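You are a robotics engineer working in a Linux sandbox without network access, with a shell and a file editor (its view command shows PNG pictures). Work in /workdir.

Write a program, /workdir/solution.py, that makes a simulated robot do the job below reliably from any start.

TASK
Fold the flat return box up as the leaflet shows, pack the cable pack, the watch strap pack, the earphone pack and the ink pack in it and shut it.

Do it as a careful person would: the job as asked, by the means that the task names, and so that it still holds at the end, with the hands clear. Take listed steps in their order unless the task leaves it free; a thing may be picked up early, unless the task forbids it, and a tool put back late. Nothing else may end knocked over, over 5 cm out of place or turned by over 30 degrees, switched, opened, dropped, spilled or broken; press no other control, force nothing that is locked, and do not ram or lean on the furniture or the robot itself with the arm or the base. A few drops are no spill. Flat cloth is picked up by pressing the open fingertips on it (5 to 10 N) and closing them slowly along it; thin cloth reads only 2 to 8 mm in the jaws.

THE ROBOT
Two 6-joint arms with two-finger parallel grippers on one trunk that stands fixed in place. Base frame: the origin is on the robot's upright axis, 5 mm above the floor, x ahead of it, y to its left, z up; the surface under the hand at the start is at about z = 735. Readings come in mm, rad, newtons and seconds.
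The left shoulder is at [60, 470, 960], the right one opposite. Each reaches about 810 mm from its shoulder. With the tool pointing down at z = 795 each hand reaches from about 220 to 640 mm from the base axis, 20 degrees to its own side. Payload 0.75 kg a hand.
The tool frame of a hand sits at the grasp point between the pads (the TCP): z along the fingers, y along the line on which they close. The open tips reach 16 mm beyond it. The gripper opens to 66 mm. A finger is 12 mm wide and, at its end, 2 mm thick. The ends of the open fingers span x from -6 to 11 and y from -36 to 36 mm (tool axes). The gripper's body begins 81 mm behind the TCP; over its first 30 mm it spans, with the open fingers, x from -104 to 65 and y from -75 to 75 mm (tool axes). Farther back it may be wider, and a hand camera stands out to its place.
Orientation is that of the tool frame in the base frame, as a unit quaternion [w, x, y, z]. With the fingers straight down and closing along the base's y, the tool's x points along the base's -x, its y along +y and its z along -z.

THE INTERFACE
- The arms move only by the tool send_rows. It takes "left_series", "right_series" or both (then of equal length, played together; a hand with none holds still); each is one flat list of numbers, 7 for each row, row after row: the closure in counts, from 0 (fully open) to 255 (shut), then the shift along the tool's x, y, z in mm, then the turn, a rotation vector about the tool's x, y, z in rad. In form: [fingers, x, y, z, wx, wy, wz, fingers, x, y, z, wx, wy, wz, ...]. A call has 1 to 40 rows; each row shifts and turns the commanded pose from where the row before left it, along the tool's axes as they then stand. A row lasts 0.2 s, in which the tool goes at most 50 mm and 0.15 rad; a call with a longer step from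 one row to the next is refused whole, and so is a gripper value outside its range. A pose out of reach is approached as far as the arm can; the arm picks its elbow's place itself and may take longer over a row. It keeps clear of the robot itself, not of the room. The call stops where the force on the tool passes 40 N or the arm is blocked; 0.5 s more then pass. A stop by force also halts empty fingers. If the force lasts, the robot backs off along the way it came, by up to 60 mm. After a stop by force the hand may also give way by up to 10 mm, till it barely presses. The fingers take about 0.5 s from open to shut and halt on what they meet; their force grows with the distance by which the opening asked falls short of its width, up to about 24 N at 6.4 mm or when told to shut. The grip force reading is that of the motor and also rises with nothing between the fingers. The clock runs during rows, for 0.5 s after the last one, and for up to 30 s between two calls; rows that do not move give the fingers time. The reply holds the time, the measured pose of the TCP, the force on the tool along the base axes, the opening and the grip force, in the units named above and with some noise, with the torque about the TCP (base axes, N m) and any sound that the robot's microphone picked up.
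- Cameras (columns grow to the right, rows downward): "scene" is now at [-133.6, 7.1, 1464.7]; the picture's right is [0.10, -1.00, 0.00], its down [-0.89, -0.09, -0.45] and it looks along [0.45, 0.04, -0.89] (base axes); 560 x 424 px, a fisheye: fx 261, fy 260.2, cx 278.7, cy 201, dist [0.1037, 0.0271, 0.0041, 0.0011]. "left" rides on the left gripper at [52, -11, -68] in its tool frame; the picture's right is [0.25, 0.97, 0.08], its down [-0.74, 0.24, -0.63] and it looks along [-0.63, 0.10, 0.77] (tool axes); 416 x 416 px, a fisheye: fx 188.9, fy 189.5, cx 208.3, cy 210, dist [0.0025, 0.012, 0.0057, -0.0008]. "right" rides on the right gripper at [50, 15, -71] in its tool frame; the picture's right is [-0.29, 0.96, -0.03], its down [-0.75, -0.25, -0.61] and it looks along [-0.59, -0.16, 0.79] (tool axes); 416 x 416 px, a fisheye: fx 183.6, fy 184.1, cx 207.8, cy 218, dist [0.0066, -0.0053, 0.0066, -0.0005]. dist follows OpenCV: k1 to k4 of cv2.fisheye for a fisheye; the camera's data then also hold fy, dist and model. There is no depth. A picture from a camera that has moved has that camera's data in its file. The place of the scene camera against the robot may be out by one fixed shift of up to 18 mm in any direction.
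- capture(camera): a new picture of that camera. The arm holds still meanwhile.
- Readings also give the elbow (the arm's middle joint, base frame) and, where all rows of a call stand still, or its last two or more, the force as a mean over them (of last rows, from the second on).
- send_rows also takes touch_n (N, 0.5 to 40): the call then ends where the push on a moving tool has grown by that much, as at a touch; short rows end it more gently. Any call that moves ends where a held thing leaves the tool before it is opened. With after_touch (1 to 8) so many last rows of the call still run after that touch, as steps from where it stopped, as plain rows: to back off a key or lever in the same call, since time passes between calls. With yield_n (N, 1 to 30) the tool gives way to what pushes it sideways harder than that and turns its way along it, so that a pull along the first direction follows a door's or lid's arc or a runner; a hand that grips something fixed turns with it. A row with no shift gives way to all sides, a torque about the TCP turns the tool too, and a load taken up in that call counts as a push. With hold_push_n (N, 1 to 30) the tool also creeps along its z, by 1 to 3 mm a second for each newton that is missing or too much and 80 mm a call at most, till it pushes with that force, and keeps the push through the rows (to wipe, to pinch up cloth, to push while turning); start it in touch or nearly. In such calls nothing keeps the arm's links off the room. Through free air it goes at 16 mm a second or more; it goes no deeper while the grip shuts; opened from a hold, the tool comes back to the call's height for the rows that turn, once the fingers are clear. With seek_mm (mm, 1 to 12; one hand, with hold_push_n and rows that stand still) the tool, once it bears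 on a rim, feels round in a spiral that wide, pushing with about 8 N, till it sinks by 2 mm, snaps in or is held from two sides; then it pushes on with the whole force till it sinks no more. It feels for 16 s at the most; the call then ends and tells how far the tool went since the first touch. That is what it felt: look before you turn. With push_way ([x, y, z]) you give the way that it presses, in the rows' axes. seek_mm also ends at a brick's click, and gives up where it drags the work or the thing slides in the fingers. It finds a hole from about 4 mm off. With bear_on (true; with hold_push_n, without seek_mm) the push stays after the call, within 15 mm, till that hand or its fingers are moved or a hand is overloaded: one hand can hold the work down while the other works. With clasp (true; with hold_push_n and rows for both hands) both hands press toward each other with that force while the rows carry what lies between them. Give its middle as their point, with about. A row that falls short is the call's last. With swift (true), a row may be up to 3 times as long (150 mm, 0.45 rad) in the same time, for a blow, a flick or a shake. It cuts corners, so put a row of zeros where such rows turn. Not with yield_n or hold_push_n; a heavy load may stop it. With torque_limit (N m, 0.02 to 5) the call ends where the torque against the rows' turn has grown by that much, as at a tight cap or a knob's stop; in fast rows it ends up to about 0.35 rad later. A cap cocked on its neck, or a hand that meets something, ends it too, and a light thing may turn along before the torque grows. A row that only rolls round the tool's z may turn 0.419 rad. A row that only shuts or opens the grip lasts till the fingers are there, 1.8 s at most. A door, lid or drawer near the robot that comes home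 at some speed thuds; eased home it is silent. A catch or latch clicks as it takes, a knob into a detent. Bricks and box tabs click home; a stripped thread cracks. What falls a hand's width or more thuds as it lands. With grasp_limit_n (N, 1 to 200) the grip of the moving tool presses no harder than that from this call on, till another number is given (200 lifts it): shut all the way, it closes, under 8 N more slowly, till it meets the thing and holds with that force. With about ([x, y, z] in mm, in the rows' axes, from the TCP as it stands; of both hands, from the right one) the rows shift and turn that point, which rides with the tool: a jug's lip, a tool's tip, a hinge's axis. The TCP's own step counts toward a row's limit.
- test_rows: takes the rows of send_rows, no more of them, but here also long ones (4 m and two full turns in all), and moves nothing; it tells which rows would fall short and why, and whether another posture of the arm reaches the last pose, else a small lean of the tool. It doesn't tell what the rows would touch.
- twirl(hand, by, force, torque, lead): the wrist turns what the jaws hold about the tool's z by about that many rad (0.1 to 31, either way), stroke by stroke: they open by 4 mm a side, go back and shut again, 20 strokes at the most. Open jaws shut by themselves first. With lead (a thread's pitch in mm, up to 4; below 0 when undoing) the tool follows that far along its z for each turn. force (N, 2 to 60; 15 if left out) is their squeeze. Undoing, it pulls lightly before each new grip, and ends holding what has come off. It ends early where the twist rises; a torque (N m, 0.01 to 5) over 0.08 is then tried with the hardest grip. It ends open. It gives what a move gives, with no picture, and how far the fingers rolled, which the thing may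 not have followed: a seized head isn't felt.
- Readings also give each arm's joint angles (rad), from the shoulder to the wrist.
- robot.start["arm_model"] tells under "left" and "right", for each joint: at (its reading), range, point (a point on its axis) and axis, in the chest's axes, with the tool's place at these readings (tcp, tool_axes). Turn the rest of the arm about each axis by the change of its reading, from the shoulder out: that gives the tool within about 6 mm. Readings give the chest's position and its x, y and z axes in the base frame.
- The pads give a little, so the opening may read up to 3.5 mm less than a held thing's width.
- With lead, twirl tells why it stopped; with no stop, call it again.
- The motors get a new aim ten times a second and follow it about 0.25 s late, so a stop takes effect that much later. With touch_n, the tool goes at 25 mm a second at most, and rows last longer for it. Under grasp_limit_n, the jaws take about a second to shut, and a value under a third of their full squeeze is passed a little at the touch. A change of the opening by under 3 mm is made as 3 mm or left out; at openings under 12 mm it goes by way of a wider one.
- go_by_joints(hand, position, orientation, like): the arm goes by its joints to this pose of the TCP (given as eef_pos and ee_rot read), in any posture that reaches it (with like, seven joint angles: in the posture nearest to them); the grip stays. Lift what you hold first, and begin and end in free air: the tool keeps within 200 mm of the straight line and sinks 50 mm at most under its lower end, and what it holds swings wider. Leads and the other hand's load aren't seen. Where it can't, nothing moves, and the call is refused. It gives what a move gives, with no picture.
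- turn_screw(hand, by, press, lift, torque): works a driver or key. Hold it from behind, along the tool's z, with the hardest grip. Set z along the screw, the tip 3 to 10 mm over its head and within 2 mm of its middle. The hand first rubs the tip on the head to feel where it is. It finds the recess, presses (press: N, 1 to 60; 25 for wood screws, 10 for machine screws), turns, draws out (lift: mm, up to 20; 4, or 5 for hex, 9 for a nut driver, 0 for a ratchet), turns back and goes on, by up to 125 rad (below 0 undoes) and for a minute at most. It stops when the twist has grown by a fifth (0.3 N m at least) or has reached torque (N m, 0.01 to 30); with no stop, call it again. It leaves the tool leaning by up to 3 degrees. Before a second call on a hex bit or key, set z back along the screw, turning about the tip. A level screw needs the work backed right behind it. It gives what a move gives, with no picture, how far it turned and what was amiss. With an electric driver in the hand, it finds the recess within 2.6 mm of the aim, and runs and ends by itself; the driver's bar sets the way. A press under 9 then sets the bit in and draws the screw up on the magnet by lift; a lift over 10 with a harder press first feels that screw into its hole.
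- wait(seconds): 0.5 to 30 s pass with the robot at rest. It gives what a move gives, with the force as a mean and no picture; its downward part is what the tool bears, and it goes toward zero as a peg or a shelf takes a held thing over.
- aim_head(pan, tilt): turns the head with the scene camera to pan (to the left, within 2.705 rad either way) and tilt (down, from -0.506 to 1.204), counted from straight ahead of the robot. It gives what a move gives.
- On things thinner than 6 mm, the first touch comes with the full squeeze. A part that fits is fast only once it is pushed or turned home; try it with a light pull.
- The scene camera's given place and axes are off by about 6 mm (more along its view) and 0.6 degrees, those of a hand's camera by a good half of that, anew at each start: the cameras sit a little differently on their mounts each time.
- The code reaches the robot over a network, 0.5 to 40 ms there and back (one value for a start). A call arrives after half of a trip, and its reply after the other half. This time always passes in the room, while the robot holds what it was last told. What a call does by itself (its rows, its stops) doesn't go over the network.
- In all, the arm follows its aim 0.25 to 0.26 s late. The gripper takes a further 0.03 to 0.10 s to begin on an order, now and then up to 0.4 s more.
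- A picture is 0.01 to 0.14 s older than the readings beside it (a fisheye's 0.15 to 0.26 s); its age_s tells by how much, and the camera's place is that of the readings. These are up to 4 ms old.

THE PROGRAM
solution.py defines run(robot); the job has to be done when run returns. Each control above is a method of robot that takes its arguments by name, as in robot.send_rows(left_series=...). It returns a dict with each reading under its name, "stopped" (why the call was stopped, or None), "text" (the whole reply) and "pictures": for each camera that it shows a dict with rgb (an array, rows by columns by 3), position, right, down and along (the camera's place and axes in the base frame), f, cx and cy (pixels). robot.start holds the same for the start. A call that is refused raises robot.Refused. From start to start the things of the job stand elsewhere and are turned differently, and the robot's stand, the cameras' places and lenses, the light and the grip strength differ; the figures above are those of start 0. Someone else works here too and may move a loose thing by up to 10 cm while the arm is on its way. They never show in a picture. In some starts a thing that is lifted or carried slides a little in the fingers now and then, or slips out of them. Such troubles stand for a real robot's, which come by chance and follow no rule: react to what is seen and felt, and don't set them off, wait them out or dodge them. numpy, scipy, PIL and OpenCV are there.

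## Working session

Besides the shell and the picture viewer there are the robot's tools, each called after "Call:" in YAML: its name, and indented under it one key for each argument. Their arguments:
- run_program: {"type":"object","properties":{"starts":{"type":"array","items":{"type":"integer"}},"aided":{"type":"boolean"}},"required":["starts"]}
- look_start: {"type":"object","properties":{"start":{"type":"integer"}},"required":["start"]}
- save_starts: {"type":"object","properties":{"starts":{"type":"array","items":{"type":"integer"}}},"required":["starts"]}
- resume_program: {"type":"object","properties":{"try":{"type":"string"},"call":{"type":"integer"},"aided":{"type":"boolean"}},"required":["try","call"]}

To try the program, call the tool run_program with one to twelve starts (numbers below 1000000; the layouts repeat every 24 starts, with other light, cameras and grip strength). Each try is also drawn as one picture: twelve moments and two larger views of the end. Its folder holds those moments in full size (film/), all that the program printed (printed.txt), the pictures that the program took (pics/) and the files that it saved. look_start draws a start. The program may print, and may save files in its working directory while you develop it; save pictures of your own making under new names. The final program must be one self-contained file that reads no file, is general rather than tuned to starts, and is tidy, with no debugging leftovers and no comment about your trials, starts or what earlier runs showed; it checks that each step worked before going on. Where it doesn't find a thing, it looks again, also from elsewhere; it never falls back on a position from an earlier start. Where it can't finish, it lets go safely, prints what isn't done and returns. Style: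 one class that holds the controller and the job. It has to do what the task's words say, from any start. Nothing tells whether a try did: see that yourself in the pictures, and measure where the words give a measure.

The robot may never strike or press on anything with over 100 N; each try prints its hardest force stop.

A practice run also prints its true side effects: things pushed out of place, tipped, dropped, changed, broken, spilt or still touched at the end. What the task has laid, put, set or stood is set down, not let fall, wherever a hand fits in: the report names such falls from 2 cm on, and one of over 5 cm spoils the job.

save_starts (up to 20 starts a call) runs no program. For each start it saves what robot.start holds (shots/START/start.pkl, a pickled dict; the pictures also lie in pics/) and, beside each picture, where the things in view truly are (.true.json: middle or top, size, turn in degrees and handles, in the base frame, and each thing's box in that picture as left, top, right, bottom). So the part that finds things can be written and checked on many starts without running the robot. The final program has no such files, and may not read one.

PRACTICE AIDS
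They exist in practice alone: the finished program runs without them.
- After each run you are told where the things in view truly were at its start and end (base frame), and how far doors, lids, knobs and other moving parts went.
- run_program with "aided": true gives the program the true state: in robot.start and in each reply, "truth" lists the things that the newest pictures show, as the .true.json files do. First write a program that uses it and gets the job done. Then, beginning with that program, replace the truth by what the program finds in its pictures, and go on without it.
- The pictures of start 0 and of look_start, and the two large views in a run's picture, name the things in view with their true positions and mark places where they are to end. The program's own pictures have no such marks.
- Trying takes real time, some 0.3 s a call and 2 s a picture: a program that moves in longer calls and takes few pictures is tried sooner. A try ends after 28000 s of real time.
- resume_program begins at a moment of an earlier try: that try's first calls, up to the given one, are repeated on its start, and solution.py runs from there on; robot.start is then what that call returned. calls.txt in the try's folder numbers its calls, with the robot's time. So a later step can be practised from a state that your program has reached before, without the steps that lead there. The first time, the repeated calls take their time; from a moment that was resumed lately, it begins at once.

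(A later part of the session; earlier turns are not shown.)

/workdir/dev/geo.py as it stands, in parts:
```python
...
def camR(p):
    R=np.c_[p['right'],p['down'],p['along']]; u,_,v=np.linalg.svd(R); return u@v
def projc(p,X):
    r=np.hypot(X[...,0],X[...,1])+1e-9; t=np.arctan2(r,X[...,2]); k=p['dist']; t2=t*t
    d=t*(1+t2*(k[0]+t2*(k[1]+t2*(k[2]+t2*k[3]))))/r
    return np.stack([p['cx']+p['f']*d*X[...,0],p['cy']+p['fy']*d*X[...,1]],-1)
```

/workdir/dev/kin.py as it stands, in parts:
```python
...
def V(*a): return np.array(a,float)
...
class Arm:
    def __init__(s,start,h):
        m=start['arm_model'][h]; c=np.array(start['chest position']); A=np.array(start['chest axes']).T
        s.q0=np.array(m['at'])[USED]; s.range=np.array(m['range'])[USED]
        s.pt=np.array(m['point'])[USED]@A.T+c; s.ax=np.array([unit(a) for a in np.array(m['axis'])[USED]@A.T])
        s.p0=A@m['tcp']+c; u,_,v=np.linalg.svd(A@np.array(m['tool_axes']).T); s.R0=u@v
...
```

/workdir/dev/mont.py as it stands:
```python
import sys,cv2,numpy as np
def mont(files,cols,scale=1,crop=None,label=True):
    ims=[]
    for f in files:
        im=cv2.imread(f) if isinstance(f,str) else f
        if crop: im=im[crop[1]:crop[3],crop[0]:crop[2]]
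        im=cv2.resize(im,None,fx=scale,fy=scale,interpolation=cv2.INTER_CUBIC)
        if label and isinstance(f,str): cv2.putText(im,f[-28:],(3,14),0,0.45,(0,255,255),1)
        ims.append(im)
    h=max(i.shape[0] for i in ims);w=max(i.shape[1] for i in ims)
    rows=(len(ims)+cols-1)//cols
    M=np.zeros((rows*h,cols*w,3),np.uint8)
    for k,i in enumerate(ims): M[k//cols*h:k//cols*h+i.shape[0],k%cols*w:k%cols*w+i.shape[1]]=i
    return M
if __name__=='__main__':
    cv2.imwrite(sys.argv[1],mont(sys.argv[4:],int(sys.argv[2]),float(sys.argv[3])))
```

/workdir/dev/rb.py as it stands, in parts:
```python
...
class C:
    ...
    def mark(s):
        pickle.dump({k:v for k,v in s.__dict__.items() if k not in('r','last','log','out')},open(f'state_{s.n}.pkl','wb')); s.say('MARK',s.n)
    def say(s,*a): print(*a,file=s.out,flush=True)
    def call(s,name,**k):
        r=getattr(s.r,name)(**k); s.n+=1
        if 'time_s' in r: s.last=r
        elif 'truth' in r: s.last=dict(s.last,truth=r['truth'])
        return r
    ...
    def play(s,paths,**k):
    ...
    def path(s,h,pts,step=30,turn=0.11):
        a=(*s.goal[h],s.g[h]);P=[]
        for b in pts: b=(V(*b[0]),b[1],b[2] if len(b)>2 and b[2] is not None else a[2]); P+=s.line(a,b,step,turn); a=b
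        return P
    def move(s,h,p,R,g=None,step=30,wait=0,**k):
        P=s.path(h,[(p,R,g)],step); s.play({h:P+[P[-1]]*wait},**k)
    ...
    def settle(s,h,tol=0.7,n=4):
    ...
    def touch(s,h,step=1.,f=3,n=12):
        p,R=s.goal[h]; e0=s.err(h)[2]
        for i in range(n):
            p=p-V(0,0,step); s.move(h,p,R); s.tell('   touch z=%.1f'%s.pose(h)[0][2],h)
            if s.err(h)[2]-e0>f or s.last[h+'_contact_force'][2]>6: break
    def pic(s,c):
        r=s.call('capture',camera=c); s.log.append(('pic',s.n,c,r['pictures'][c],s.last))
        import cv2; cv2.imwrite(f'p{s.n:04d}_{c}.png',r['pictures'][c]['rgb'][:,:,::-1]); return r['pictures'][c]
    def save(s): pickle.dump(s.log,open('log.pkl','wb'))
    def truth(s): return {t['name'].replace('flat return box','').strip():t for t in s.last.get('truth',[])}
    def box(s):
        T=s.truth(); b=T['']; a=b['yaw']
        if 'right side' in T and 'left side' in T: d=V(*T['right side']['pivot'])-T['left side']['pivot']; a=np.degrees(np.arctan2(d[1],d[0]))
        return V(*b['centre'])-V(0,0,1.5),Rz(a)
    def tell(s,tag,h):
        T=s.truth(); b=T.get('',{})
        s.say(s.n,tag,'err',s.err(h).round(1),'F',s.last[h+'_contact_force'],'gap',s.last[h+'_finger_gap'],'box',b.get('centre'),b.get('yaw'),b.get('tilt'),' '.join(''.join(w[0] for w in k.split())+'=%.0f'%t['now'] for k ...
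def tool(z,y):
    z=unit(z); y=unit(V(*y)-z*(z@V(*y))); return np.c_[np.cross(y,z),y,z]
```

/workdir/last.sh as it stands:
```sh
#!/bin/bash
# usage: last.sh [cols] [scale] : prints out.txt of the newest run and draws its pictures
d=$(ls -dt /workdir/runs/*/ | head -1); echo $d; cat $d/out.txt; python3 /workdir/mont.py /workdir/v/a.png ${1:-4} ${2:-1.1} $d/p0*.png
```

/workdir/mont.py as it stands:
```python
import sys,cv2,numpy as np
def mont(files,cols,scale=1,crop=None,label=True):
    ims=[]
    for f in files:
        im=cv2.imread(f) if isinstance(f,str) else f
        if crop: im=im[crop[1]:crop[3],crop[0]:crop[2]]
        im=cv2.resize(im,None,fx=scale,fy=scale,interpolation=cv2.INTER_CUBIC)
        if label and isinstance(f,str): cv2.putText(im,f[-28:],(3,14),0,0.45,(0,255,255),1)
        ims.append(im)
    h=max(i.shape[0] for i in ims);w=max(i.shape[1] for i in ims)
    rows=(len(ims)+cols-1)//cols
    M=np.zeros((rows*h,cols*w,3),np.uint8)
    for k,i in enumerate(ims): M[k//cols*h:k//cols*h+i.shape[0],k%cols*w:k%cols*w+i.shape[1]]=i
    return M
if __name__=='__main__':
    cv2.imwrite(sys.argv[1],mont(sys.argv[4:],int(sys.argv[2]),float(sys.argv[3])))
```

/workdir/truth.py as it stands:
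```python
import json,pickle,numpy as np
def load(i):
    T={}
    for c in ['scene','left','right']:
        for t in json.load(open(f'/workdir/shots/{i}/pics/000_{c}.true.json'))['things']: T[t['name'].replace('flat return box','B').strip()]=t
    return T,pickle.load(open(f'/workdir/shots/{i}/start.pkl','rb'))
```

```bash
cd /workdir; ./last.sh 4 0.8 | cut -c1-220
```

```text
/workdir/runs/008_start4/
   settle [-0.3  0.7 -2.7] [ -1.  -7.  11.  27. -14. -23.] [ 1.  1. -1.  1. -1. -1.]
   settle [ 0.8 -0.7 -2.5] [ 0. -7.  3. -5.  8.  8.] [-1. -1.  1.  1. -1. -1.]
   settle [ 1.1  2.6 -0.2] [  2.   5. -10.   9.   4.  -1.] [-1. -1.  1. -1.  1.  1.]
   settle [0.3 0.3 0.3] [ 2. -0.  3.  1. -7. -1.] [ 1.  1. -1.  1.  1. -1.]
8 L err [ 1.2 -3.5  8.5] F [-1.0, 1.0, 7.5] gap 0.0 box [316.0, -121.0, 736.0] -89.0 0 
9 R err [-1.7  0.   0.1] F [0.7, -0.1, 1.6] gap 66.1 box [316.0, -121.0, 736.0] -89.0 0 
   settle [-1.   1.6  1. ] [ -0.  -0.   2.   0. -11.  -6.] [-1.  1. -1.  1. -1. -1.]
   settle [1.3 0.6 0.1] [-0. -1.  3. -3.  1. -1.] [-1.  1.  1.  1. -1. -1.]
   settle [0.3 0.1 1.1] [ 0.  4. -1.  2.  0.  4.] [-1. -1.  1. -1.  1. -1.]
   settle [-0.7  0.1 -0.2] [ 1. -1. -2. -7. -2. -5.] [-1.  1.  1.  1.  1.  1.]
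z0 [ 318.02 -237.48  765.31]
15    touch z=770.5 err [2.9 0.6 1.2] F [-1.6, 0.2, 1.4] gap 66.1 box [316.0, -121.0, 736.0] -89.0 0 
16    touch z=768.7 err [3.  0.3 0.4] F [-2.6, -1.0, 1.9] gap 66.1 box [316.0, -121.0, 736.0] -89.0 0 
17    touch z=768.2 err [3.1 0.  0.9] F [-2.3, -1.8, 2.4] gap 66.1 box [316.0, -121.0, 736.0] -89.0 0 
18    touch z=767.7 err [3.6 0.7 1.4] F [-2.2, -0.1, 1.5] gap 66.1 box [316.0, -121.0, 736.0] -89.0 0 
MARK 19
20 x0 err [1.6 1.1 1.2] F [-2.1, -0.7, 1.0] gap 66.1 box [316.0, -121.0, 736.0] -89.0 0 
21 x1 err [1.3 1.3 1. ] F [-2.0, -1.8, 1.6] gap 66.1 box [316.0, -121.0, 736.0] -89.0 0 
22 x2 err [2.1 0.7 0.7] F [-2.6, -3.1, 3.8] gap 66.1 box [316.0, -121.0, 736.0] -89.0 0 
23 x3 err [ 2.5 -1.3  0.6] F [-5.3, -6.3, 8.8] gap 66.1 box [316.0, -121.0, 736.0] -89.0 0 
24 x4 err [ 2.9 -3.1  0.6] F [-7.6, -9.6, 9.6] gap 66.1 box [316.0, -121.0, 736.0] -89.0 0 
26 g20 err [ 3.4 -3.9 -0.7] F [-4.2, -7.7, 7.1] gap 61.6 box [316.0, -121.0, 736.0] -89.0 0 
27 g40 err [ 1.8  2.2 -0. ] F [-2.1, -1.4, 1.6] gap 55.4 box [316.0, -121.0, 736.0] -89.0 0 
28 g60 err [2.3 2.1 0.1] F [-1.6, -1.3, 0.8] gap 50.4 box [316.0, -121.0, 736.0] -89.0 0 
29 g80 err [3.  2.9 0.5] F [-1.9, -0.5, 2.2] gap 45.4 box [316.0, -121.0, 736.0] -89.0 0 
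30 g110 err [3.  2.9 0.4] F [-2.3, -1.0, 0.6] gap 37.5 box [316.0, -121.0, 736.0] -89.0 0 
31 g140 err [2.9 2.9 0.4] F [-1.1, -1.3, 1.6] gap 29.4 box [316.0, -121.0, 736.0] -89.0 0 
MARK 33
```

```bash
cd /workdir; sed -i "s/            s.say('   settle'.*//" dev/rb.py; cat > solution.py <<'E'
import sys; sys.path.insert(0,'/workdir/dev')
from rb import *
def run(robot):
    c=C(robot,state=('008_start4',19))
    o,B=c.box(); W=lambda *p:o+B@V(*p)
    f=lambda p,R:p-R@V(0,-34,16)
    ang=lambda:c.truth()['right side']['now']
    for tilt in (8,30,45):
        a=np.radians(tilt); R=B@tool([-np.sin(a),0,-np.cos(a)],[-1,0,0])
        c.move('right',f(W(137,0,25),R),R,0)
        c.move('right',f(W(137,0,4),R),R,step=10); c.settle('right'); c.say('tilt',tilt,'z0',f(W(138,0,0),R))
        c.touch('right',1,4); p=c.goal['right'][0]+V(0,0,.5)
        for i in range(4):
            p=p+B@V(-2,0,0.0); c.move('right',p,R); c.tell(f'x{i}','right')
        c.pic('right'); 
        for i in range(5):
            p=p+B@V(-1,0,2); c.move('right',p,R); c.tell(f'u{i}','right')
        c.pic('right'); c.mark()
        if ang()>4: break
    else: return
    c.move('right',f(W(112,0,15),R),R,0,step=3)
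    R=B@tool([-.5,0,-.87],[-1,0,0])
    for x,z in((110,22),(100,25),(110,25),(125,25),(89,25),(100,25),(125,25),(78,25),(100,25),(125,25),(65,25),(100,25),(125,25),(125,25),(125,25)):
        c.move('right',f(W(x,0,z),R),R,0,step=4); c.tell(f'{x},{z}','right')
    c.call('wait',seconds=10);c.tell('w','right')
    c.pic('right'); c.pic('scene'); c.mark()
    c.save()
E
```

```text
(no output)
```

Call:
resume_program:
  try: "008_start4"
  call: 19
  aided: true

```text
start 4: the program ran to its end; ended at 64 s after 63 calls; force stops 0; side effects: flat box is still touched; picture: runs/009_start4/film.png
truly, at the start (base frame, mm): flat return box middle [315.0, -120.0, 736.0], turned -89.0 degrees; cable pack middle [302.0, 94.0, 747.0], turned -144.0 degrees; flat return box inside top [317.0, -120.0, 737.0], turned -89.0 degrees; watch strap pack middle [304.0, 173.0, 747.0], turned -143.0 degrees; earphone pack middle [401.0, 96.0, 748.0], turned 105.0 degrees; ink pack middle [413.0, 186.0, 748.0], turned 105.0 degrees; flat return box back wall middle [407.0, -119.0, 736.0], turned to -0.0 degrees (shut 90.0, open 0.0); flat return box right side middle [317.0, -229.0, 736.0], turned to 0.0 degrees (shut 90.0, open 0.0); flat return box front wall middle [223.0, -121.0, 736.0], turned to -0.0 degrees (shut 90.0, open 0.0); flat return box left side middle [314.0, -11.0, 736.0], turned to 0.0 degrees (shut 90.0, open 0.0); flat return box wall top middle [198.0, -122.0, 736.0], turned to -0.0 degrees (shut 90.0, open 0.0); flat return box right back ear middle [408.0, -227.0, 736.0], turned to 0.0 degrees (shut 90.0, open 0.0); flat return box right front ear middle [223.0, -230.0, 736.0], turned to -0.0 degrees (shut 90.0, open 0.0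); flat return box left back ear middle [405.0, -10.0, 736.0], turned to 0.0 degrees (shut 90.0, open 0.0); flat return box inner wall middle [172.0, -122.0, 736.0], turned to 0.0 degrees (shut 90.0, open 0.0); flat return box left front ear middle [219.0, -12.0, 736.0], turned to -0.0 degrees (shut 90.0, open 0.0)
truly, at the end (base frame, mm): flat return box middle [316.0, -121.0, 736.0], turned -89.0 degrees; cable pack middle [302.0, 94.0, 747.0], turned -144.0 degrees; flat return box inside top [318.0, -121.0, 737.0], turned -89.0 degrees; watch strap pack middle [304.0, 173.0, 747.0], turned -143.0 degrees; earphone pack middle [401.0, 96.0, 748.0], turned 105.0 degrees; ink pack middle [413.0, 186.0, 748.0], turned 105.0 degrees; flat return box right side middle [318.0, -230.0, 736.0], turned to 0.0 degrees (shut 90.0, open 0.0); flat return box left side middle [314.0, -12.0, 736.0], turned to 0.0 degrees (shut 90.0, open 0.0); flat return box back wall middle [408.0, -119.0, 736.0], turned to 0.0 degrees (shut 90.0, open 0.0); flat return box front wall middle [225.0, -122.0, 736.0], turned to 0.0 degrees (shut 90.0, open 0.0); flat return box right back ear middle [409.0, -228.0, 736.0], turned to 0.0 degrees (shut 90.0, open 0.0); flat return box right front ear middle [224.0, -231.0, 736.0], turned to 0.0 degrees (shut 90.0, open 0.0); flat return box left back ear middle [406.0, -10.0, 736.0], turned to 0.0 degrees (shut 90.0, open 0.0); flat return box wall top middle [199.0, -123.0, 736.0], turned to -0.0 degrees (shut 90.0, open 0.0); flat return box left front ear middle [220.0, -13.0, 736.0], turned to 0.0 degrees (shut 90.0, open 0.0); flat return box inner wall middle [173.0, -123.0, 736.0], turned to -0.0 degrees (shut 90.0, open 0.0)
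truly, parts that move: flat return box back wall turns from 90 (shut) to 0 (open) degrees: -0 at the start, -0 to -0 on the way, 0 at the end; flat return box right side turns from 90 (shut) to 0 (open) degrees: 0 at the start, 0 to 4.7 on the way, 0 at the end; flat return box front wall turns from 90 (shut) to 0 (open) degrees: -0 at the start, -0 to -0 on the way, 0 at the end; flat return box left side turns from 90 (shut) to 0 (open) degrees: 0 at the start, 0 to 0 on the way, 0 at the end; flat return box wall top turns from 90 (shut) to 0 (open) degrees: -0 at the start, -0 to -0 on the way, -0 at the end; flat return box right back ear turns from 90 (shut) to 0 (open) degrees: 0 at the start, 0 to 0 on the way, 0 at the end; flat return box right front ear turns from 90 (shut) to 0 (open) degrees: -0 at the start, -0 to -0 on the way, 0 at the end; flat return box left back ear turns from 90 (shut) to 0 (open) degrees: 0 at the start, 0 to 0 on the way, 0 at the end
```

```bash
cd /workdir; ./last.sh 4 0.8 | cut -c1-220
```

```text
/workdir/runs/009_start4/
tilt 8 z0 [ 317.85 -227.54  755.08]
25    touch z=758.0 err [-1.2  0.3 -0.1] F [0.8, 1.7, 1.1] gap 66.1 box [316.0, -121.0, 736.0] -89.0 0 
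26    touch z=757.0 err [-0.7  0.3 -0. ] F [0.4, 0.8, 2.0] gap 66.1 box [316.0, -121.0, 736.0] -89.0 0 
27    touch z=756.9 err [-0.7  0.2  0.9] F [0.1, 1.0, 1.7] gap 66.1 box [316.0, -121.0, 736.0] -89.0 0 
28    touch z=755.7 err [-0.5  0.1  0.6] F [0.5, 1.4, 1.9] gap 66.1 box [316.0, -121.0, 736.0] -89.0 0 
29    touch z=755.6 err [-0.6  0.1  1.5] F [1.3, 1.6, 1.7] gap 66.1 box [316.0, -121.0, 736.0] -89.0 0 
30    touch z=754.5 err [-0.6 -0.6  1.4] F [0.1, -0.5, 1.4] gap 66.1 box [316.0, -121.0, 736.0] -89.0 0 
31    touch z=754.4 err [-0.5 -0.7  2.4] F [-1.3, -0.2, 6.1] gap 66.1 box [316.0, -121.0, 736.0] -89.0 0 
32 x0 err [-0.1 -2.4  1.7] F [-3.6, -3.7, 5.6] gap 66.1 box [316.0, -121.0, 736.0] -89.0 0 
33 x1 err [ 0.3 -4.3  1.5] F [-4.9, -7.4, 11.4] gap 66.1 box [316.0, -121.0, 736.0] -89.0 0 
34 x2 err [ 0.4 -6.3  1.5] F [-6.6, -9.8, 14.1] gap 66.1 box [316.0, -121.0, 736.0] -89.0 0 
35 x3 err [ 1.2 -8.2  1.3] F [-8.0, -11.9, 17.3] gap 66.1 box [316.0, -121.0, 736.0] -89.0 0 
37 u0 err [ 0.9 -3.9  0.4] F [0.0, -4.7, -1.9] gap 66.1 box [316.0, -121.0, 736.0] -89.0 0 
38 u1 err [ 1.4 -4.7 -1.6] F [-0.9, -3.4, -3.1] gap 66.1 box [316.0, -121.0, 736.0] -89.0 0 
39 u2 err [ 1.4 -5.7 -1.9] F [1.6, -3.3, -4.1] gap 66.1 box [316.0, -121.0, 736.0] -89.0 0 rs=2
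40 u3 err [ 1.6 -6.7 -2. ] F [0.4, -3.3, -3.7] gap 66.1 box [316.0, -121.0, 736.0] -89.0 0 rs=5
41 u4 err [ 0.1 -0.8  1. ] F [-0.7, 0.0, -3.7] gap 66.1 box [316.0, -121.0, 736.0] -89.0 0 rs=1
MARK 42
tilt 30 z0 [ 318.02 -237.54  765.36]
49    touch z=768.9 err [-1.  -1.4  0.5] F [0.3, 1.0, 1.2] gap 66.1 box [316.0, -121.0, 736.0] -89.0 0 rs=1
50    touch z=767.9 err [-1.9 -1.7  0.5] F [-0.3, -0.1, 0.6] gap 66.1 box [316.0, -121.0, 736.0] -89.0 0 rs=1
51    touch z=766.6 err [-1.9 -1.6  0.3] F [-1.3, -0.8, 1.3] gap 66.1 box [316.0, -121.0, 736.0] -89.0 0 rs=1
52    touch z=765.7 err [-1.2 -1.4  0.3] F [-1.5, -0.6, 1.5] gap 66.1 box [316.0, -121.0, 736.0] -89.0 0 rs=1
53    touch z=765.0 err [-1.4 -1.7  0.7] F [-4.0, -3.7, 7.9] gap 65.8 box [316.0, -121.0, 736.0] -89.0 0 rs=1
54 x0 err [-0.5 -2.5  0.6] F [-1.9, -1.5, 0.9] gap 66.1 box [316.0, -121.0, 736.0] -89.0 0 rs=1
55 x1 err [-0.3 -1.5  1.4] F [-1.6, -1.6, 2.0] gap 66.1 box [316.0, -121.0, 736.0] -89.0 0 rs=1
56 x2 err [-0.8 -1.5  0.2] F [-2.3, -2.4, 4.7] gap 66.1 box [316.0, -121.0, 736.0] -89.0 0 rs=1
57 x3 err [-0.4 -2.8  0.3] F [-2.0, -3.1, 0.8] gap 66.1 box [316.0, -121.0, 736.0] -89.0 0 rs=1
59 u0 err [ 0.4 -3.6 -0.6] F [-1.4, -2.5, -4.2] gap 66.1 box [316.0, -121.0, 736.0] -89.0 0 rs=2
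60 u1 err [ 1.1 -0.1  1.5] F [-1.1, -0.4, -1.8] gap 66.1 box [316.0, -121.0, 736.0] -89.0 0 rs=1
61 u2 err [ 1.2 -0.6  1.6] F [-0.8, -0.5, -2.5] gap 66.1 box [316.0, -121.0, 736.0] -89.0 0 rs=1
62 u3 err [ 1.2 -0.5  1.6] F [-0.3, 0.0, -2.3] gap 66.1 box [316.0, -121.0, 736.0] -89.0 0 rs=1
63 u4 err [ 1.3 -1.2  0.5] F [-0.2, -0.9, -2.8] gap 66.1 box [316.0, -121.0, 736.0] -89.0 0 rs=1
MARK 64
tilt 45 z0 [ 318.17 -246.25  769.86]
68    touch z=773.1 err [0.6 0.2 0.2] F [-2.3, -1.3, 2.0] gap 66.1 box [316.0, -121.0, 736.0] -89.0 0 rs=1
69    touch z=771.4 err [ 0.8  0.3 -0.5] F [-1.2, -1.3, 2.3] gap 66.1 box [316.0, -121.0, 736.0] -89.0 0 rs=1
70    touch z=770.5 err [ 0.6  0.4 -0.4] F [-1.3, -0.5, 0.6] gap 66.1 box [316.0, -121.0, 736.0] -89.0 0 rs=1
71    touch z=769.7 err [ 0.8  0.4 -0.1] F [-3.8, -3.9, 6.7] gap 65.8 box [316.0, -121.0, 736.0] -89.0 0 rs=1
72 x0 err [ 0.9  1.1 -0.5] F [-0.6, -0.3, -1.8] gap 66.1 box [316.0, -121.0, 736.0] -89.0 0 rs=1
73 x1 err [ 1.5  0.8 -0.2] F [-0.8, -0.2, 1.4] gap 66.1 box [316.0, -121.0, 736.0] -89.0 0 rs=1
74 x2 err [ 2.4 -0.7 -0.2] F [-3.1, -3.3, 0.7] gap 66.1 box [316.0, -121.0, 736.0] -89.0 0 rs=1
75 x3 err [ 3.3 -2.7 -0.6] F [-2.0, -2.6, 2.0] gap 66.1 box [316.0, -121.0, 736.0] -89.0 0 rs=1
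77 u0 err [ 4.3 -2.8 -0.1] F [-0.1, -3.2, -2.9] gap 66.1 box [316.0, -121.0, 736.0] -89.0 0 
78 u1 err [2.3 0.2 0.5] F [-0.5, -0.7, -2.7] gap 66.1 box [316.0, -121.0, 736.0] -89.0 0 
79 u2 err [2.  1.3 0.8] F [-0.3, 0.4, -2.6] gap 66.1 box [316.0, -121.0, 736.0] -89.0 0 
80 u3 err [ 1.7  1.3 -0.2] F [-0.6, 0.4, -3.4] gap 66.1 box [316.0, -121.0, 736.0] -89.0 0 
81 u4 err [2.8 0.8 0.9] F [-0.2, -0.8, -2.9] gap 66.1 box [316.0, -121.0, 736.0] -89.0 0 
MARK 82
```

```bash
cd /workdir; cat > solution.py <<'E'
import sys; sys.path.insert(0,'/workdir/dev')
from rb import *
def run(robot):
    c=C(robot,state=('008_start4',19))
    p,R=c.goal['left']; c.move('left',p+V(-1,2,-6),R); c.tell('L','left')
    o,B=c.box(); W=lambda *p:o+B@V(*p)
    f=lambda p,R:p-R@V(0,-34,16)
    ang=lambda:c.truth()['right side']['now']
    for tilt,push in ((6,12),(6,12),(6,18)):
        a=np.radians(tilt); R=B@tool([-np.sin(a),0,-np.cos(a)],[-1,0,0])
        c.move('right',f(W(136,0,25),R),R,0)
        c.move('right',f(W(136,0,2),R),R,step=10); c.settle('right'); c.say('tilt',tilt,push)
        c.move('right',f(W(135,0,-1),R),R); c.tell('dn','right')
        c.move('right',f(W(132-push,0,-.5),R),R,step=2); c.tell('in','right')
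        for a in (4,8,12,18,25):
            r=45.5-push; c.move('right',f(W(86.5+r*np.cos(np.radians(a)),0,45*np.sin(np.radians(a))),R),R,step=3); c.tell(f'a{a}','right')
            if ang()<a/2-3: break
        c.mark()
        if ang()>12: break
    else: return
    c.move('right',f(W(138,0,15),R),R,0,step=3); c.tell('rel','right')
    R=B@tool([-.5,0,-.87],[-1,0,0])
    for x,z in((138,1),(126,1),(112,15),(125,15),(100,25),(125,25),(89,25),(125,25),(78,25),(125,25),(65,25),(125,25),(55,18),(100,35),(125,25)):
        c.move('right',f(W(x,0,z),R),R,0,step=4); c.tell(f'{x},{z}','right')
    c.call('wait',seconds=10);c.tell('w','right')
    c.pic('right'); c.pic('scene'); c.mark()
    c.save()
E
```

```text
(no output)
```

Call:
resume_program:
  try: "008_start4"
  call: 19
  aided: true

```text
start 4: the program ran to its end; ended at 104 s after 55 calls; force stops 0; side effects: flat box is still touched; picture: runs/010_start4/film.png
truly, at the start (base frame, mm): flat return box middle [315.0, -120.0, 736.0], turned -89.0 degrees; cable pack middle [302.0, 94.0, 747.0], turned -144.0 degrees; flat return box inside top [317.0, -120.0, 737.0], turned -89.0 degrees; watch strap pack middle [304.0, 173.0, 747.0], turned -143.0 degrees; earphone pack middle [401.0, 96.0, 748.0], turned 105.0 degrees; ink pack middle [413.0, 186.0, 748.0], turned 105.0 degrees; flat return box back wall middle [407.0, -119.0, 736.0], turned to -0.0 degrees (shut 90.0, open 0.0); flat return box right side middle [317.0, -229.0, 736.0], turned to 0.0 degrees (shut 90.0, open 0.0); flat return box front wall middle [223.0, -121.0, 736.0], turned to -0.0 degrees (shut 90.0, open 0.0); flat return box left side middle [314.0, -11.0, 736.0], turned to 0.0 degrees (shut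 90.0, open 0.0); flat return box wall top middle [198.0, -122.0, 736.0], turned to -0.0 degrees (shut 90.0, open 0.0); flat return box right back ear middle [408.0, -227.0, 736.0], turned to 0.0 degrees (shut 90.0, open 0.0); flat return box right front ear middle [223.0, -230.0, 736.0], turned to -0.0 degrees (shut 90.0, open 0.0); flat return box left back ear middle [405.0, -10.0, 736.0], turned to 0.0 degrees (shut 90.0, open 0.0); flat return box inner wall middle [172.0, -122.0, 736.0], turned to 0.0 degrees (shut 90.0, open 0.0); flat return box left front ear middle [219.0, -12.0, 736.0], turned to -0.0 degrees (shut 90.0, open 0.0)
truly, at the end (base frame, mm): flat return box middle [321.0, -119.0, 736.0], turned -88.0 degrees; cable pack middle [302.0, 94.0, 747.0], turned -144.0 degrees; flat return box inside top [323.0, -119.0, 737.0], turned -88.0 degrees; watch strap pack middle [304.0, 173.0, 747.0], turned -143.0 degrees; earphone pack middle [401.0, 96.0, 748.0], turned 105.0 degrees; ink pack middle [413.0, 186.0, 748.0], turned 105.0 degrees; flat return box right side middle [326.0, -228.0, 738.0], turned to 5.0 degrees (shut 90.0, open 0.0); flat return box left side middle [317.0, -10.0, 736.0], turned to 0.0 degrees (shut 90.0, open 0.0); flat return box back wall middle [413.0, -115.0, 736.0], turned to 0.0 degrees (shut 90.0, open 0.0); flat return box front wall middle [230.0, -123.0, 736.0], turned to 0.0 degrees (shut 90.0, open 0.0); flat return box right front ear middle [232.0, -232.0, 738.0], turned to 0.0 degrees (shut 90.0, open 0.0); flat return box right back ear middle [417.0, -224.0, 738.0], turned to 0.0 degrees (shut 90.0, open 0.0); flat return box left back ear middle [408.0, -7.0, 736.0], turned to 0.0 degrees (shut 90.0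, open 0.0); flat return box wall top middle [204.0, -125.0, 736.0], turned to -0.0 degrees (shut 90.0, open 0.0); flat return box left front ear middle [222.0, -15.0, 736.0], turned to 0.0 degrees (shut 90.0, open 0.0); flat return box inner wall middle [178.0, -126.0, 736.0], turned to -0.0 degrees (shut 90.0, open 0.0)
truly, parts that move: flat return box back wall turns from 90 (shut) to 0 (open) degrees: -0 at the start, -0 to -0 on the way, 0 at the end; flat return box right side turns from 90 (shut) to 0 (open) degrees: 0 at the start, 0 to 19.9 on the way, 5 at the end; flat return box front wall turns from 90 (shut) to 0 (open) degrees: -0 at the start, -0 to -0 on the way, 0 at the end; flat return box left side turns from 90 (shut) to 0 (open) degrees: 0 at the start, 0 to 0 on the way, 0 at the end; flat return box wall top turns from 90 (shut) to 0 (open) degrees: -0 at the start, -0 to -0 on the way, -0 at the end; flat return box right back ear turns from 90 (shut) to 0 (open) degrees: 0 at the start, 0 to 0 on the way, 0 at the end; flat return box right front ear turns from 90 (shut) to 0 (open) degrees: -0 at the start, -0 to -0 on the way, 0 at the end; flat return box left back ear turns from 90 (shut) to 0 (open) degrees: 0 at the start, 0 to 0 on the way, 0 at the end
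```

```bash
cd /workdir; ./last.sh 4 0.8 | cut -c1-220
```

```text
/workdir/runs/010_start4/
20 L err [ 2.6 -6.4 14.4] F [-0.6, 2.7, 12.5] gap 0.0 box [316.0, -122.0, 736.0] -89.0 0 
tilt 6 12
27 dn err [1.3 1.9 2.6] F [-2.9, -1.7, 2.0] gap 66.1 box [316.0, -122.0, 736.0] -89.0 0 
28 in err [  3.3 -11.9  -0. ] F [-5.0, -10.4, 3.1] gap 66.1 box [317.0, -122.0, 736.0] -89.0 0 
29 a4 err [  3.5 -11.9  -2.1] F [-0.6, -8.9, -4.5] gap 66.1 box [317.0, -122.0, 736.0] -89.0 0 rs=3
30 a8 err [  3.6 -11.8  -2.5] F [0.6, -8.2, -3.6] gap 66.1 box [317.0, -122.0, 736.0] -89.0 0 rs=6
31 a12 err [  3.6 -12.   -2.5] F [0.6, -7.0, -4.8] gap 66.1 box [317.0, -122.0, 736.0] -89.0 0 rs=10
32 a18 err [1.5 1.  2.4] F [0.8, 0.5, -2.2] gap 66.1 box [317.0, -122.0, 736.0] -89.0 0 
MARK 32
tilt 6 12
39 dn err [ 1.2 -0.1  1. ] F [-2.4, -1.5, 1.5] gap 66.1 box [317.0, -122.0, 736.0] -89.0 0 
40 in err [  2.8 -11.9  -1. ] F [-6.4, -12.2, 5.2] gap 66.1 box [317.0, -122.0, 736.0] -89.0 0 
41 a4 err [  2.8 -11.8  -4.2] F [-0.4, -8.4, -2.8] gap 66.1 box [317.0, -122.0, 736.0] -89.0 0 rs=1
42 a8 err [  3.9 -11.5  -5.3] F [0.0, -8.8, -4.1] gap 66.1 box [318.0, -122.0, 736.0] -89.0 0 rs=4
43 a12 err [  4.2 -11.8  -4.8] F [-0.4, -8.2, -4.7] gap 66.1 box [318.0, -122.0, 736.0] -89.0 0 rs=8
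44 a18 err [  4.2 -11.7  -4.2] F [0.4, -6.7, -6.0] gap 66.1 box [318.0, -122.0, 736.0] -89.0 0 rs=15
45 a25 err [-0.5  0.7  0.1] F [-0.2, -1.1, -2.9] gap 66.1 box [318.0, -122.0, 736.0] -89.0 0 
MARK 45
tilt 6 18
49 dn err [-0.2  0.2  0.6] F [-1.6, -2.3, 1.2] gap 66.1 box [318.0, -122.0, 736.0] -89.0 0 
50 in err [  3.3 -17.6  -1.6] F [-9.2, -17.9, 16.7] gap 66.1 box [318.0, -122.0, 736.0] -89.0 0 
51 a4 err [  4.  -16.5  -4.6] F [-1.4, -12.5, -3.3] gap 66.1 box [319.0, -121.0, 736.0] -88.0 0 rs=1
52 a8 err [  4.  -16.6  -5.6] F [-1.1, -9.3, -4.4] gap 66.1 box [319.0, -121.0, 736.0] -88.0 0 rs=4
53 a12 err [  4.2 -16.8  -6.4] F [-1.8, -10.8, -4.6] gap 66.1 box [319.0, -121.0, 736.0] -88.0 0 rs=7
54 a18 err [  4.2 -17.   -7.4] F [-0.3, -11.1, -4.4] gap 66.1 box [319.0, -121.0, 736.0] -88.0 0 rs=11
55 a25 err [  4.  -16.6  -5.8] F [-0.4, -10.5, -4.0] gap 66.1 box [319.0, -121.0, 736.0] -88.0 0 rs=20
MARK 55
56 rel err [0.3 1.5 0. ] F [2.1, 3.0, -2.3] gap 66.1 box [319.0, -121.0, 736.0] -88.0 0 rs=4
57 138,1 err [-1.   1.4  0.5] F [0.5, 1.2, 1.6] gap 66.1 box [319.0, -121.0, 736.0] -88.0 0 rs=4
58 126,1 err [ 0.6 -4.8 -0.4] F [-3.7, -5.2, 3.6] gap 66.1 box [319.0, -121.0, 736.0] -88.0 0 rs=2
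59 112,15 err [  4.6 -16.2  -6.4] F [-1.4, -13.1, -2.2] gap 66.1 box [321.0, -120.0, 736.0] -88.0 0 rs=13
60 125,15 err [-0.2  1.4  0.2] F [2.9, 1.8, -2.2] gap 66.1 box [321.0, -119.0, 736.0] -87.0 0 rs=5
61 100,25 err [-1.2  1.7  1. ] F [-0.5, -0.7, -2.1] gap 66.1 box [321.0, -119.0, 736.0] -87.0 0 rs=5
62 125,25 err [0.2 2.4 0.6] F [3.2, 1.9, -3.4] gap 66.1 box [321.0, -119.0, 736.0] -87.0 0 rs=5
63 89,25 err [-0.3  1.   0.3] F [-2.5, -1.6, 1.1] gap 66.1 box [321.0, -119.0, 736.0] -87.0 0 rs=5
64 125,25 err [0.1 2.1 1.1] F [1.9, 2.6, -2.1] gap 66.1 box [321.0, -119.0, 736.0] -87.0 0 rs=5
65 78,25 err [-0.4  0.4 -1.7] F [-2.6, -1.6, 0.8] gap 66.1 box [321.0, -119.0, 736.0] -87.0 0 rs=5
66 125,25 err [-0.4  2.4 -0. ] F [3.0, 2.3, -3.4] gap 66.1 box [321.0, -119.0, 736.0] -87.0 0 rs=5
67 65,25 err [-0.2  0.6 -1.7] F [-3.6, -2.0, 1.1] gap 66.1 box [321.0, -119.0, 736.0] -87.0 0 rs=5
68 125,25 err [-1.   1.6 -1.3] F [2.3, 1.9, -2.1] gap 66.1 box [321.0, -119.0, 736.0] -87.0 0 rs=5
69 55,18 err [-1.2  0.4 -1.6] F [-2.0, -2.3, 1.2] gap 66.1 box [321.0, -119.0, 736.0] -87.0 0 rs=5
70 100,35 err [-0.6 -0.  -0.3] F [2.3, 2.5, -2.9] gap 66.1 box [321.0, -119.0, 736.0] -87.0 0 rs=5
71 125,25 err [-1.9  1.1 -1.8] F [0.7, 0.6, 2.4] gap 66.1 box [321.0, -119.0, 736.0] -87.0 0 rs=5
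72 w err [-2.   1.  -1.8] F [1.1, 0.6, 1.9] gap 66.1 box [321.0, -119.0, 736.0] -88.0 0 rs=5
MARK 74
```

```bash
cd /workdir; tail -2 runs/010_start4/calls.txt; cat > solution.py <<'E'
import sys; sys.path.insert(0,'/workdir/dev')
from rb import *
def run(robot):
    c=C(robot,state=('010_start4',74))
    o,B=c.box(); W=lambda *p:o+B@V(*p)
    f=lambda p,R:p-R@V(0,-33,16)
    ang=lambda:c.truth()['right side']['now']
    RT=lambda t:B@tool([-np.sin(np.radians(t)),0,-np.cos(np.radians(t))],[-1,0,0])
    def go(x,z,t,step=4,tell=True):
        c.move('right',f(W(x,0,z),RT(t)),RT(t),0,step=step)
        if tell: c.tell(f'{x},{z},{t}','right')
    go(138,25,6,20,0); go(137,2,6,10,0); c.settle('right')
    go(136,0,6);go(125,0.3,6);go(124,8,10);go(120,15,25);go(112,20,30);go(105,22,30)
    c.mark()
    if ang()<20: return
    go(135,12,30); go(135,3,30,tell=0); go(115,10,30,tell=0)
    for x,z,t in((89,25,30),(80,25,45),(68,25,55),(55,18,55),(50,12,55)):
        go(100,20,30,tell=0);go(90,27,30,tell=0);go(x,z,t); go(90,30,30,tell=0); go(130,15,30)
    c.call('wait',seconds=10);c.tell('w','right')
    c.pic('right'); c.pic('scene'); c.mark()
    c.save()
E
```

```text
73 103.8 s capture
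74 103.9 s capture
```

Call:
resume_program:
  try: "010_start4"
  call: 74
  aided: true

```text
start 4: the program ran to its end; ended at 176 s after 43 calls; force stops 0; side effects: flat box is still touched; picture: runs/011_start4/film.png
truly, at the start (base frame, mm): flat return box middle [315.0, -120.0, 736.0], turned -89.0 degrees; cable pack middle [302.0, 94.0, 747.0], turned -144.0 degrees; flat return box inside top [317.0, -120.0, 737.0], turned -89.0 degrees; watch strap pack middle [304.0, 173.0, 747.0], turned -143.0 degrees; earphone pack middle [401.0, 96.0, 748.0], turned 105.0 degrees; ink pack middle [413.0, 186.0, 748.0], turned 105.0 degrees; flat return box back wall middle [407.0, -119.0, 736.0], turned to -0.0 degrees (shut 90.0, open 0.0); flat return box right side middle [317.0, -229.0, 736.0], turned to 0.0 degrees (shut 90.0, open 0.0); flat return box front wall middle [223.0, -121.0, 736.0], turned to -0.0 degrees (shut 90.0, open 0.0); flat return box left side middle [314.0, -11.0, 736.0], turned to 0.0 degrees (shut 90.0, open 0.0); flat return box wall top middle [198.0, -122.0, 736.0], turned to -0.0 degrees (shut 90.0, open 0.0); flat return box right back ear middle [408.0, -227.0, 736.0], turned to 0.0 degrees (shut 90.0, open 0.0); flat return box right front ear middle [223.0, -230.0, 736.0], turned to -0.0 degrees (shut 90.0, open 0.0); flat return box left back ear middle [405.0, -10.0, 736.0], turned to 0.0 degrees (shut 90.0, open 0.0); flat return box inner wall middle [172.0, -122.0, 736.0], turned to 0.0 degrees (shut 90.0, open 0.0); flat return box left front ear middle [219.0, -12.0, 736.0], turned to -0.0 degrees (shut 90.0, open 0.0)
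truly, at the end (base frame, mm): flat return box middle [328.0, -112.0, 736.0], turned -87.0 degrees; cable pack middle [302.0, 94.0, 747.0], turned -144.0 degrees; flat return box inside top [329.0, -112.0, 737.0], turned -87.0 degrees; watch strap pack middle [304.0, 173.0, 747.0], turned -143.0 degrees; earphone pack middle [401.0, 96.0, 748.0], turned 105.0 degrees; ink pack middle [413.0, 186.0, 748.0], turned 105.0 degrees; flat return box right side middle [333.0, -204.0, 758.0], turned to 76.1 degrees (shut 90.0, open 0.0); flat return box right front ear middle [239.0, -212.0, 757.0], turned to -5.9 degrees (shut 90.0, open 0.0); flat return box left side middle [322.0, -3.0, 736.0], turned to 0.3 degrees (shut 90.0, open 0.0); flat return box back wall middle [419.0, -107.0, 736.0], turned to 0.1 degrees (shut 90.0, open 0.0); flat return box front wall middle [236.0, -117.0, 736.0], turned to 0.1 degrees (shut 90.0, open 0.0); flat return box right back ear middle [424.0, -201.0, 757.0], turned to -5.9 degrees (shut 90.0, open 0.0); flat return box wall top middle [210.0, -119.0, 736.0], turned to -0.0 degrees (shut 90.0, open 0.0); flat return box left back ear middle [413.0, 2.0, 736.0], turned to 0.0 degrees (shut 90.0, open 0.0); flat return box left front ear middle [227.0, -8.0, 736.0], turned to 0.0 degrees (shut 90.0, open 0.0); flat return box inner wall middle [185.0, -120.0, 736.0], turned to -0.0 degrees (shut 90.0, open 0.0)
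truly, parts that move: flat return box back wall turns from 90 (shut) to 0 (open) degrees: -0 at the start, -0 to 0.1 on the way, 0.1 at the end; flat return box right side turns from 90 (shut) to 0 (open) degrees: 0 at the start, 0 to 143.2 on the way, 76.1 at the end; flat return box front wall turns from 90 (shut) to 0 (open) degrees: -0 at the start, -0 to 0.1 on the way, 0.1 at the end; flat return box left side turns from 90 (shut) to 0 (open) degrees: 0 at the start, 0 to 0.3 on the way, 0.3 at the end; flat return box wall top turns from 90 (shut) to 0 (open) degrees: -0 at the start, -0 to -0 on the way, -0 at the end; flat return box right back ear turns from 90 (shut) to 0 (open) degrees: 0 at the start, -17.5 to 0 on the way, -5.9 at the end; flat return box right front ear turns from 90 (shut) to 0 (open) degrees: -0 at the start, -17.5 to -0 on the way, -5.9 at the end; flat return box left back ear turns from 90 (shut) to 0 (open) degrees: 0 at the start, 0 to 0 on the way, 0 at the end
```

```bash
cd /workdir; ./last.sh 4 0.8 | cut -c1-220
```

```text
/workdir/runs/011_start4/
81 136,0,6 err [-0.3 -0.9  0.8] F [-2.2, -2.8, 1.2] gap 66.1 box [321.0, -120.0, 736.0] -88.0 0 rs=5
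82 125,0.3,6 err [ 0.6 -6.2 -1.4] F [-3.6, -5.4, 2.5] gap 66.1 box [321.0, -120.0, 736.0] -88.0 0 rs=3
83 124,8,10 err [ 0.6 -6.  -1.4] F [4.5, -0.2, -4.5] gap 66.1 box [321.0, -120.0, 736.0] -88.0 0 rs=13
84 120,15,25 err [ 0.6 -8.3 -3.6] F [4.3, -4.2, -5.4] gap 66.1 box [321.0, -120.0, 736.0] -88.0 0 rs=19
85 112,20,30 err [  2.3 -14.1  -4.7] F [2.2, -9.3, -2.6] gap 66.1 box [322.0, -119.0, 736.0] -87.0 0 rs=24
86 105,22,30 err [  3.9 -12.1  -2.1] F [1.0, -7.0, -0.5] gap 66.1 box [322.0, -119.0, 736.0] -87.0 0 rs=40
MARK 86
87 135,12,30 err [-2.2  1.3 -0.5] F [0.3, 0.7, 0.5] gap 66.1 box [322.0, -119.0, 736.0] -87.0 0 rs=19
92 89,25,30 err [ 2.1 -9.7 -3.4] F [-2.8, -9.2, 2.4] gap 66.1 box [322.0, -119.0, 736.0] -87.0 0 rs=63
94 130,15,30 err [-1.5  1.3 -2.3] F [-0.1, 0.6, 0.4] gap 66.1 box [321.0, -119.0, 736.0] -88.0 0 rs=32
97 80,25,45 err [ 2.1 -5.2 -2.4] F [0.3, -3.7, 1.3] gap 66.1 box [322.0, -119.0, 736.0] -87.0 0 rs=96
99 130,15,30 err [-2.2  1.1 -0.5] F [0.4, 0.9, 1.9] gap 66.1 box [322.0, -119.0, 736.0] -87.0 0 rs=46
102 68,25,55 err [ 1.5 -4.8 -1.2] F [0.6, -3.2, 1.8] gap 66.1 box [322.0, -119.0, 736.0] -87.0 0 rs=124
104 130,15,30 err [-1.6  2.4  1.3] F [1.3, 0.8, 1.7] gap 66.1 box [322.0, -119.0, 736.0] -87.0 0 rs=61
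107 55,18,55 err [  4.6 -12.5  -1.4] F [-2.7, -13.5, 8.5] gap 66.1 box [324.0, -117.0, 736.0] -87.0 0 rbe=-12 rfe=-12 rs=141
109 130,15,30 err [-3.8  2.2  0.9] F [0.6, 0.5, 0.9] gap 66.1 box [324.0, -117.0, 736.0] -87.0 0 rbe=-1 rfe=-1 rs=71
112 50,12,55 err [  6.3 -12.4   3.5] F [-6.2, -18.5, 15.7] gap 65.8 box [327.0, -112.0, 736.0] -87.0 0 rbe=-18 rfe=-18 rs=143
114 130,15,30 err [-3.1  2.5  1.1] F [-0.7, -0.5, 0.7] gap 66.1 box [328.0, -112.0, 736.0] -87.0 0 rbe=-6 rfe=-6 rs=76
115 w err [-3.3  2.4  1. ] F [0.6, 0.5, 1.4] gap 66.1 box [328.0, -112.0, 736.0] -87.0 0 rbe=-6 rfe=-6 rs=76
MARK 117
```

```bash
cd /workdir; cat > t7.py <<'E'
import sys; sys.path.insert(0,'dev')
from truth import *; from geo import *; from mont import mont; from flatfit import HALF
from kin import *
I=[]
S=4.2
for i in range(24):
    T,d=load(i); z=T['B']['centre'][2]
    yy,xx=np.meshgrid(np.arange(620,-760,-S),np.arange(1050,80,-S)); g=np.stack([xx,yy,0*xx+z],-1); best=None
    for c in('scene','left','right'):
        p=d['pictures'][c]; X=(g-p['position'])@camR(p); m=projc(p,X).astype(np.float32); im=cv2.remap(p['rgb'][:,:,::-1],m,None,1)
        if best is None: best=im
        else: k=(cv2.erode(best.max(2),np.ones((5,5)))<48)&(im.max(2)>best.max(2)); best[k]=im[k]
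    im=cv2.convertScaleAbs(best,alpha=1.5); px=lambda x,y:(int((620-y)/S),int((1050-x)/S))
    for sg in(1,-1): cv2.circle(im,px(60,470*sg),int(600/S),(0,255,255),1)
    cv2.polylines(im,[np.array([px(380+y,-x) for x,y in HALF]+[px(380+y,x) for x,y in HALF[::-1]])],True,(0,0,255))
    cv2.putText(im,str(i),(3,15),0,.6,(255,255,255),2); I.append(im)
cv2.imwrite('v/a.png',mont(I,6))
E
python3 t7.py
```

```text
(no output)
```

View /workdir/v/a.png

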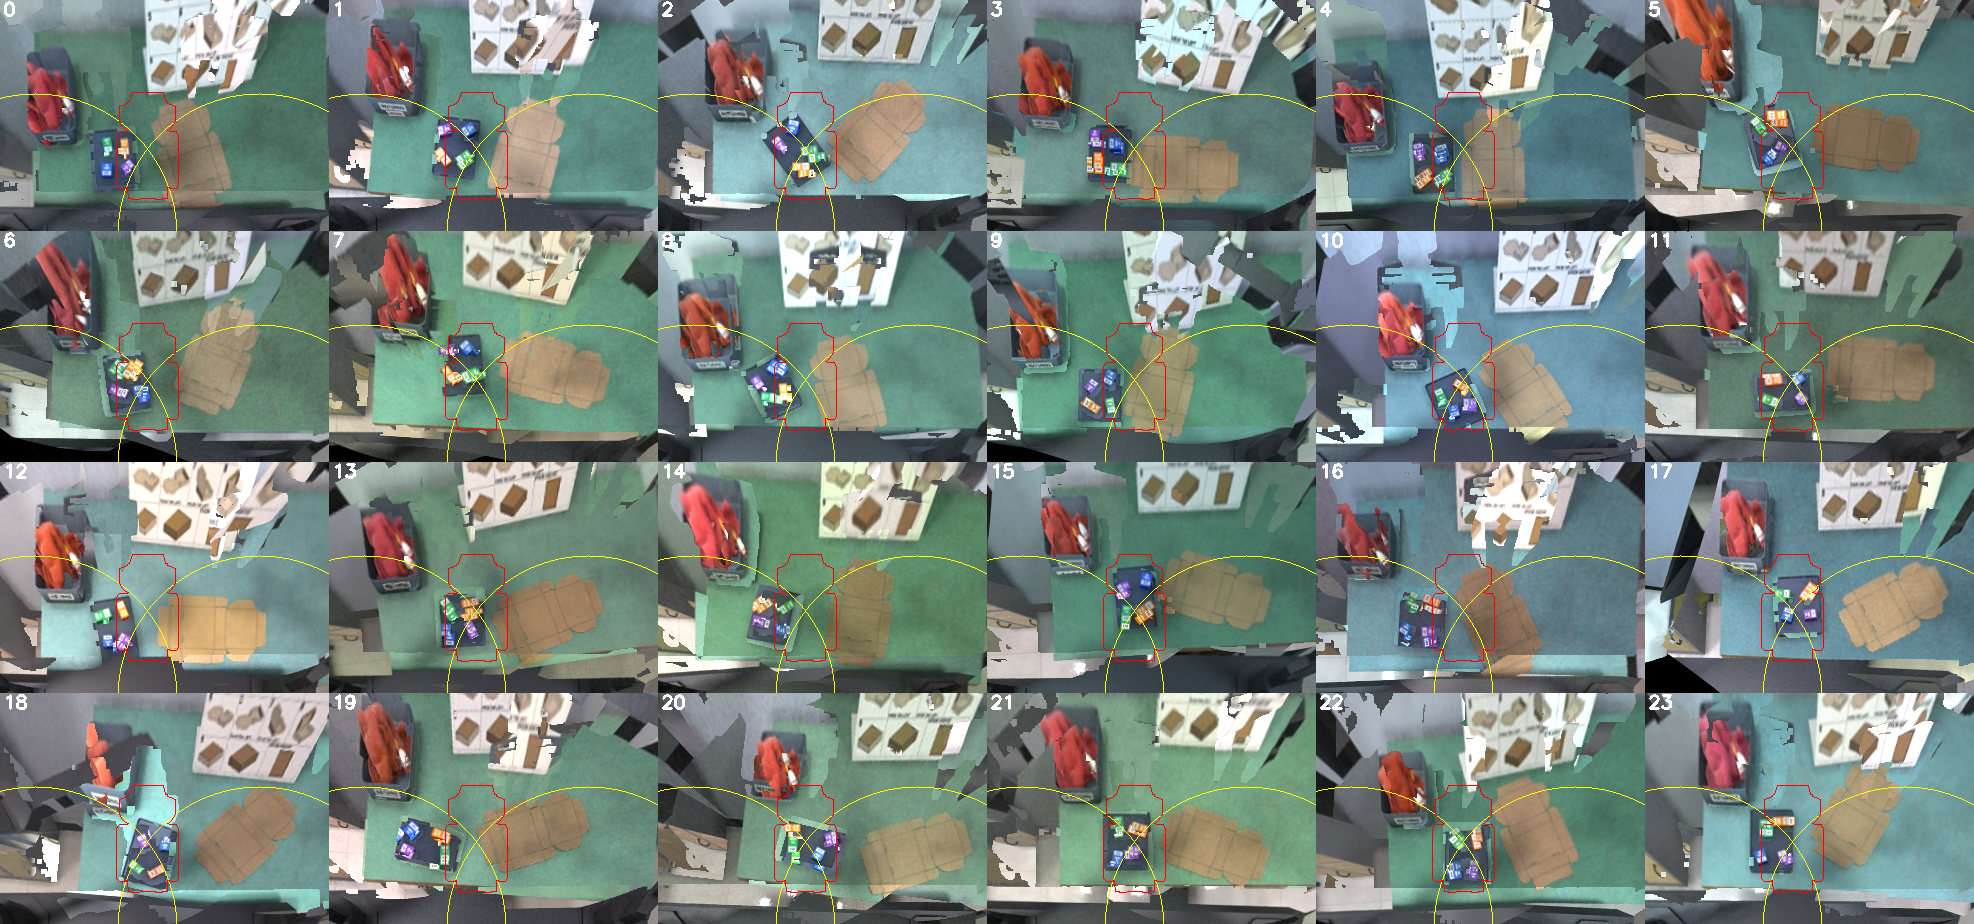

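```bash
cd /workdir; cat > solution.py <<'E'
import sys; sys.path.insert(0,'/workdir/dev')
from rb import *
def run(robot):
    c=C(robot,state=('011_start4',117))
    o,B=c.box(); W=lambda *p:o+B@V(*p)
    f=lambda p,R:p-R@V(0,-33,16)
    RT=lambda t:B@tool([-np.sin(np.radians(t)),0,-np.cos(np.radians(t))],[-1,0,0])
    def go(x,z,t,step=6,tell=True):
        c.move('right',f(W(x,0,z),RT(t)),RT(t),0,step=step)
        if tell: c.tell(f'{x},{z},{t}','right')
    def arc(angs,r=35):
        c.play({'right':c.path('right',[(f(W(86.5+r*np.cos(np.radians(a)),0,1.5+r*np.sin(np.radians(a))),RT(30)),RT(30)) for a in angs],6)}); c.tell(f'arc{angs[-1]}','right')
    arc([50])
    for i in range(3): arc([70,90,110,130]); arc([110,90,70,50])
    arc([70,90,110,130])
    for i in range(2): c.call('wait',seconds=15);c.tell('w','right')
    arc([110,90,70,50])
    R=RT(15); tip=lambda p:p-R[:,2]*16
    c.move('right',tip(W(125,100,30)),R,255,step=10)
    def ear(angs,r=42):
        c.play({'right':c.path('right',[(tip(W(92-r*np.sin(np.radians(a)),65.6+r*np.cos(np.radians(a)),30)),R) for a in angs],6)}); c.tell(f'ear{angs[-1]}','right')
    ear([-20,0,20,40,60,80,100]); ear([80,60,40,20]); ear([40,60,80,100,120,140]);ear([120,100,80,60,40]); ear([60,80,100,120,140,150]); ear([160]); ear([170]); ear([180]); c.pic('right'); ear([190]); ear([160,140,120,100,80,60,40])
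    c.pic('right'); c.pic('scene'); c.mark()
    c.save()
E
```

```text
(no output)
```

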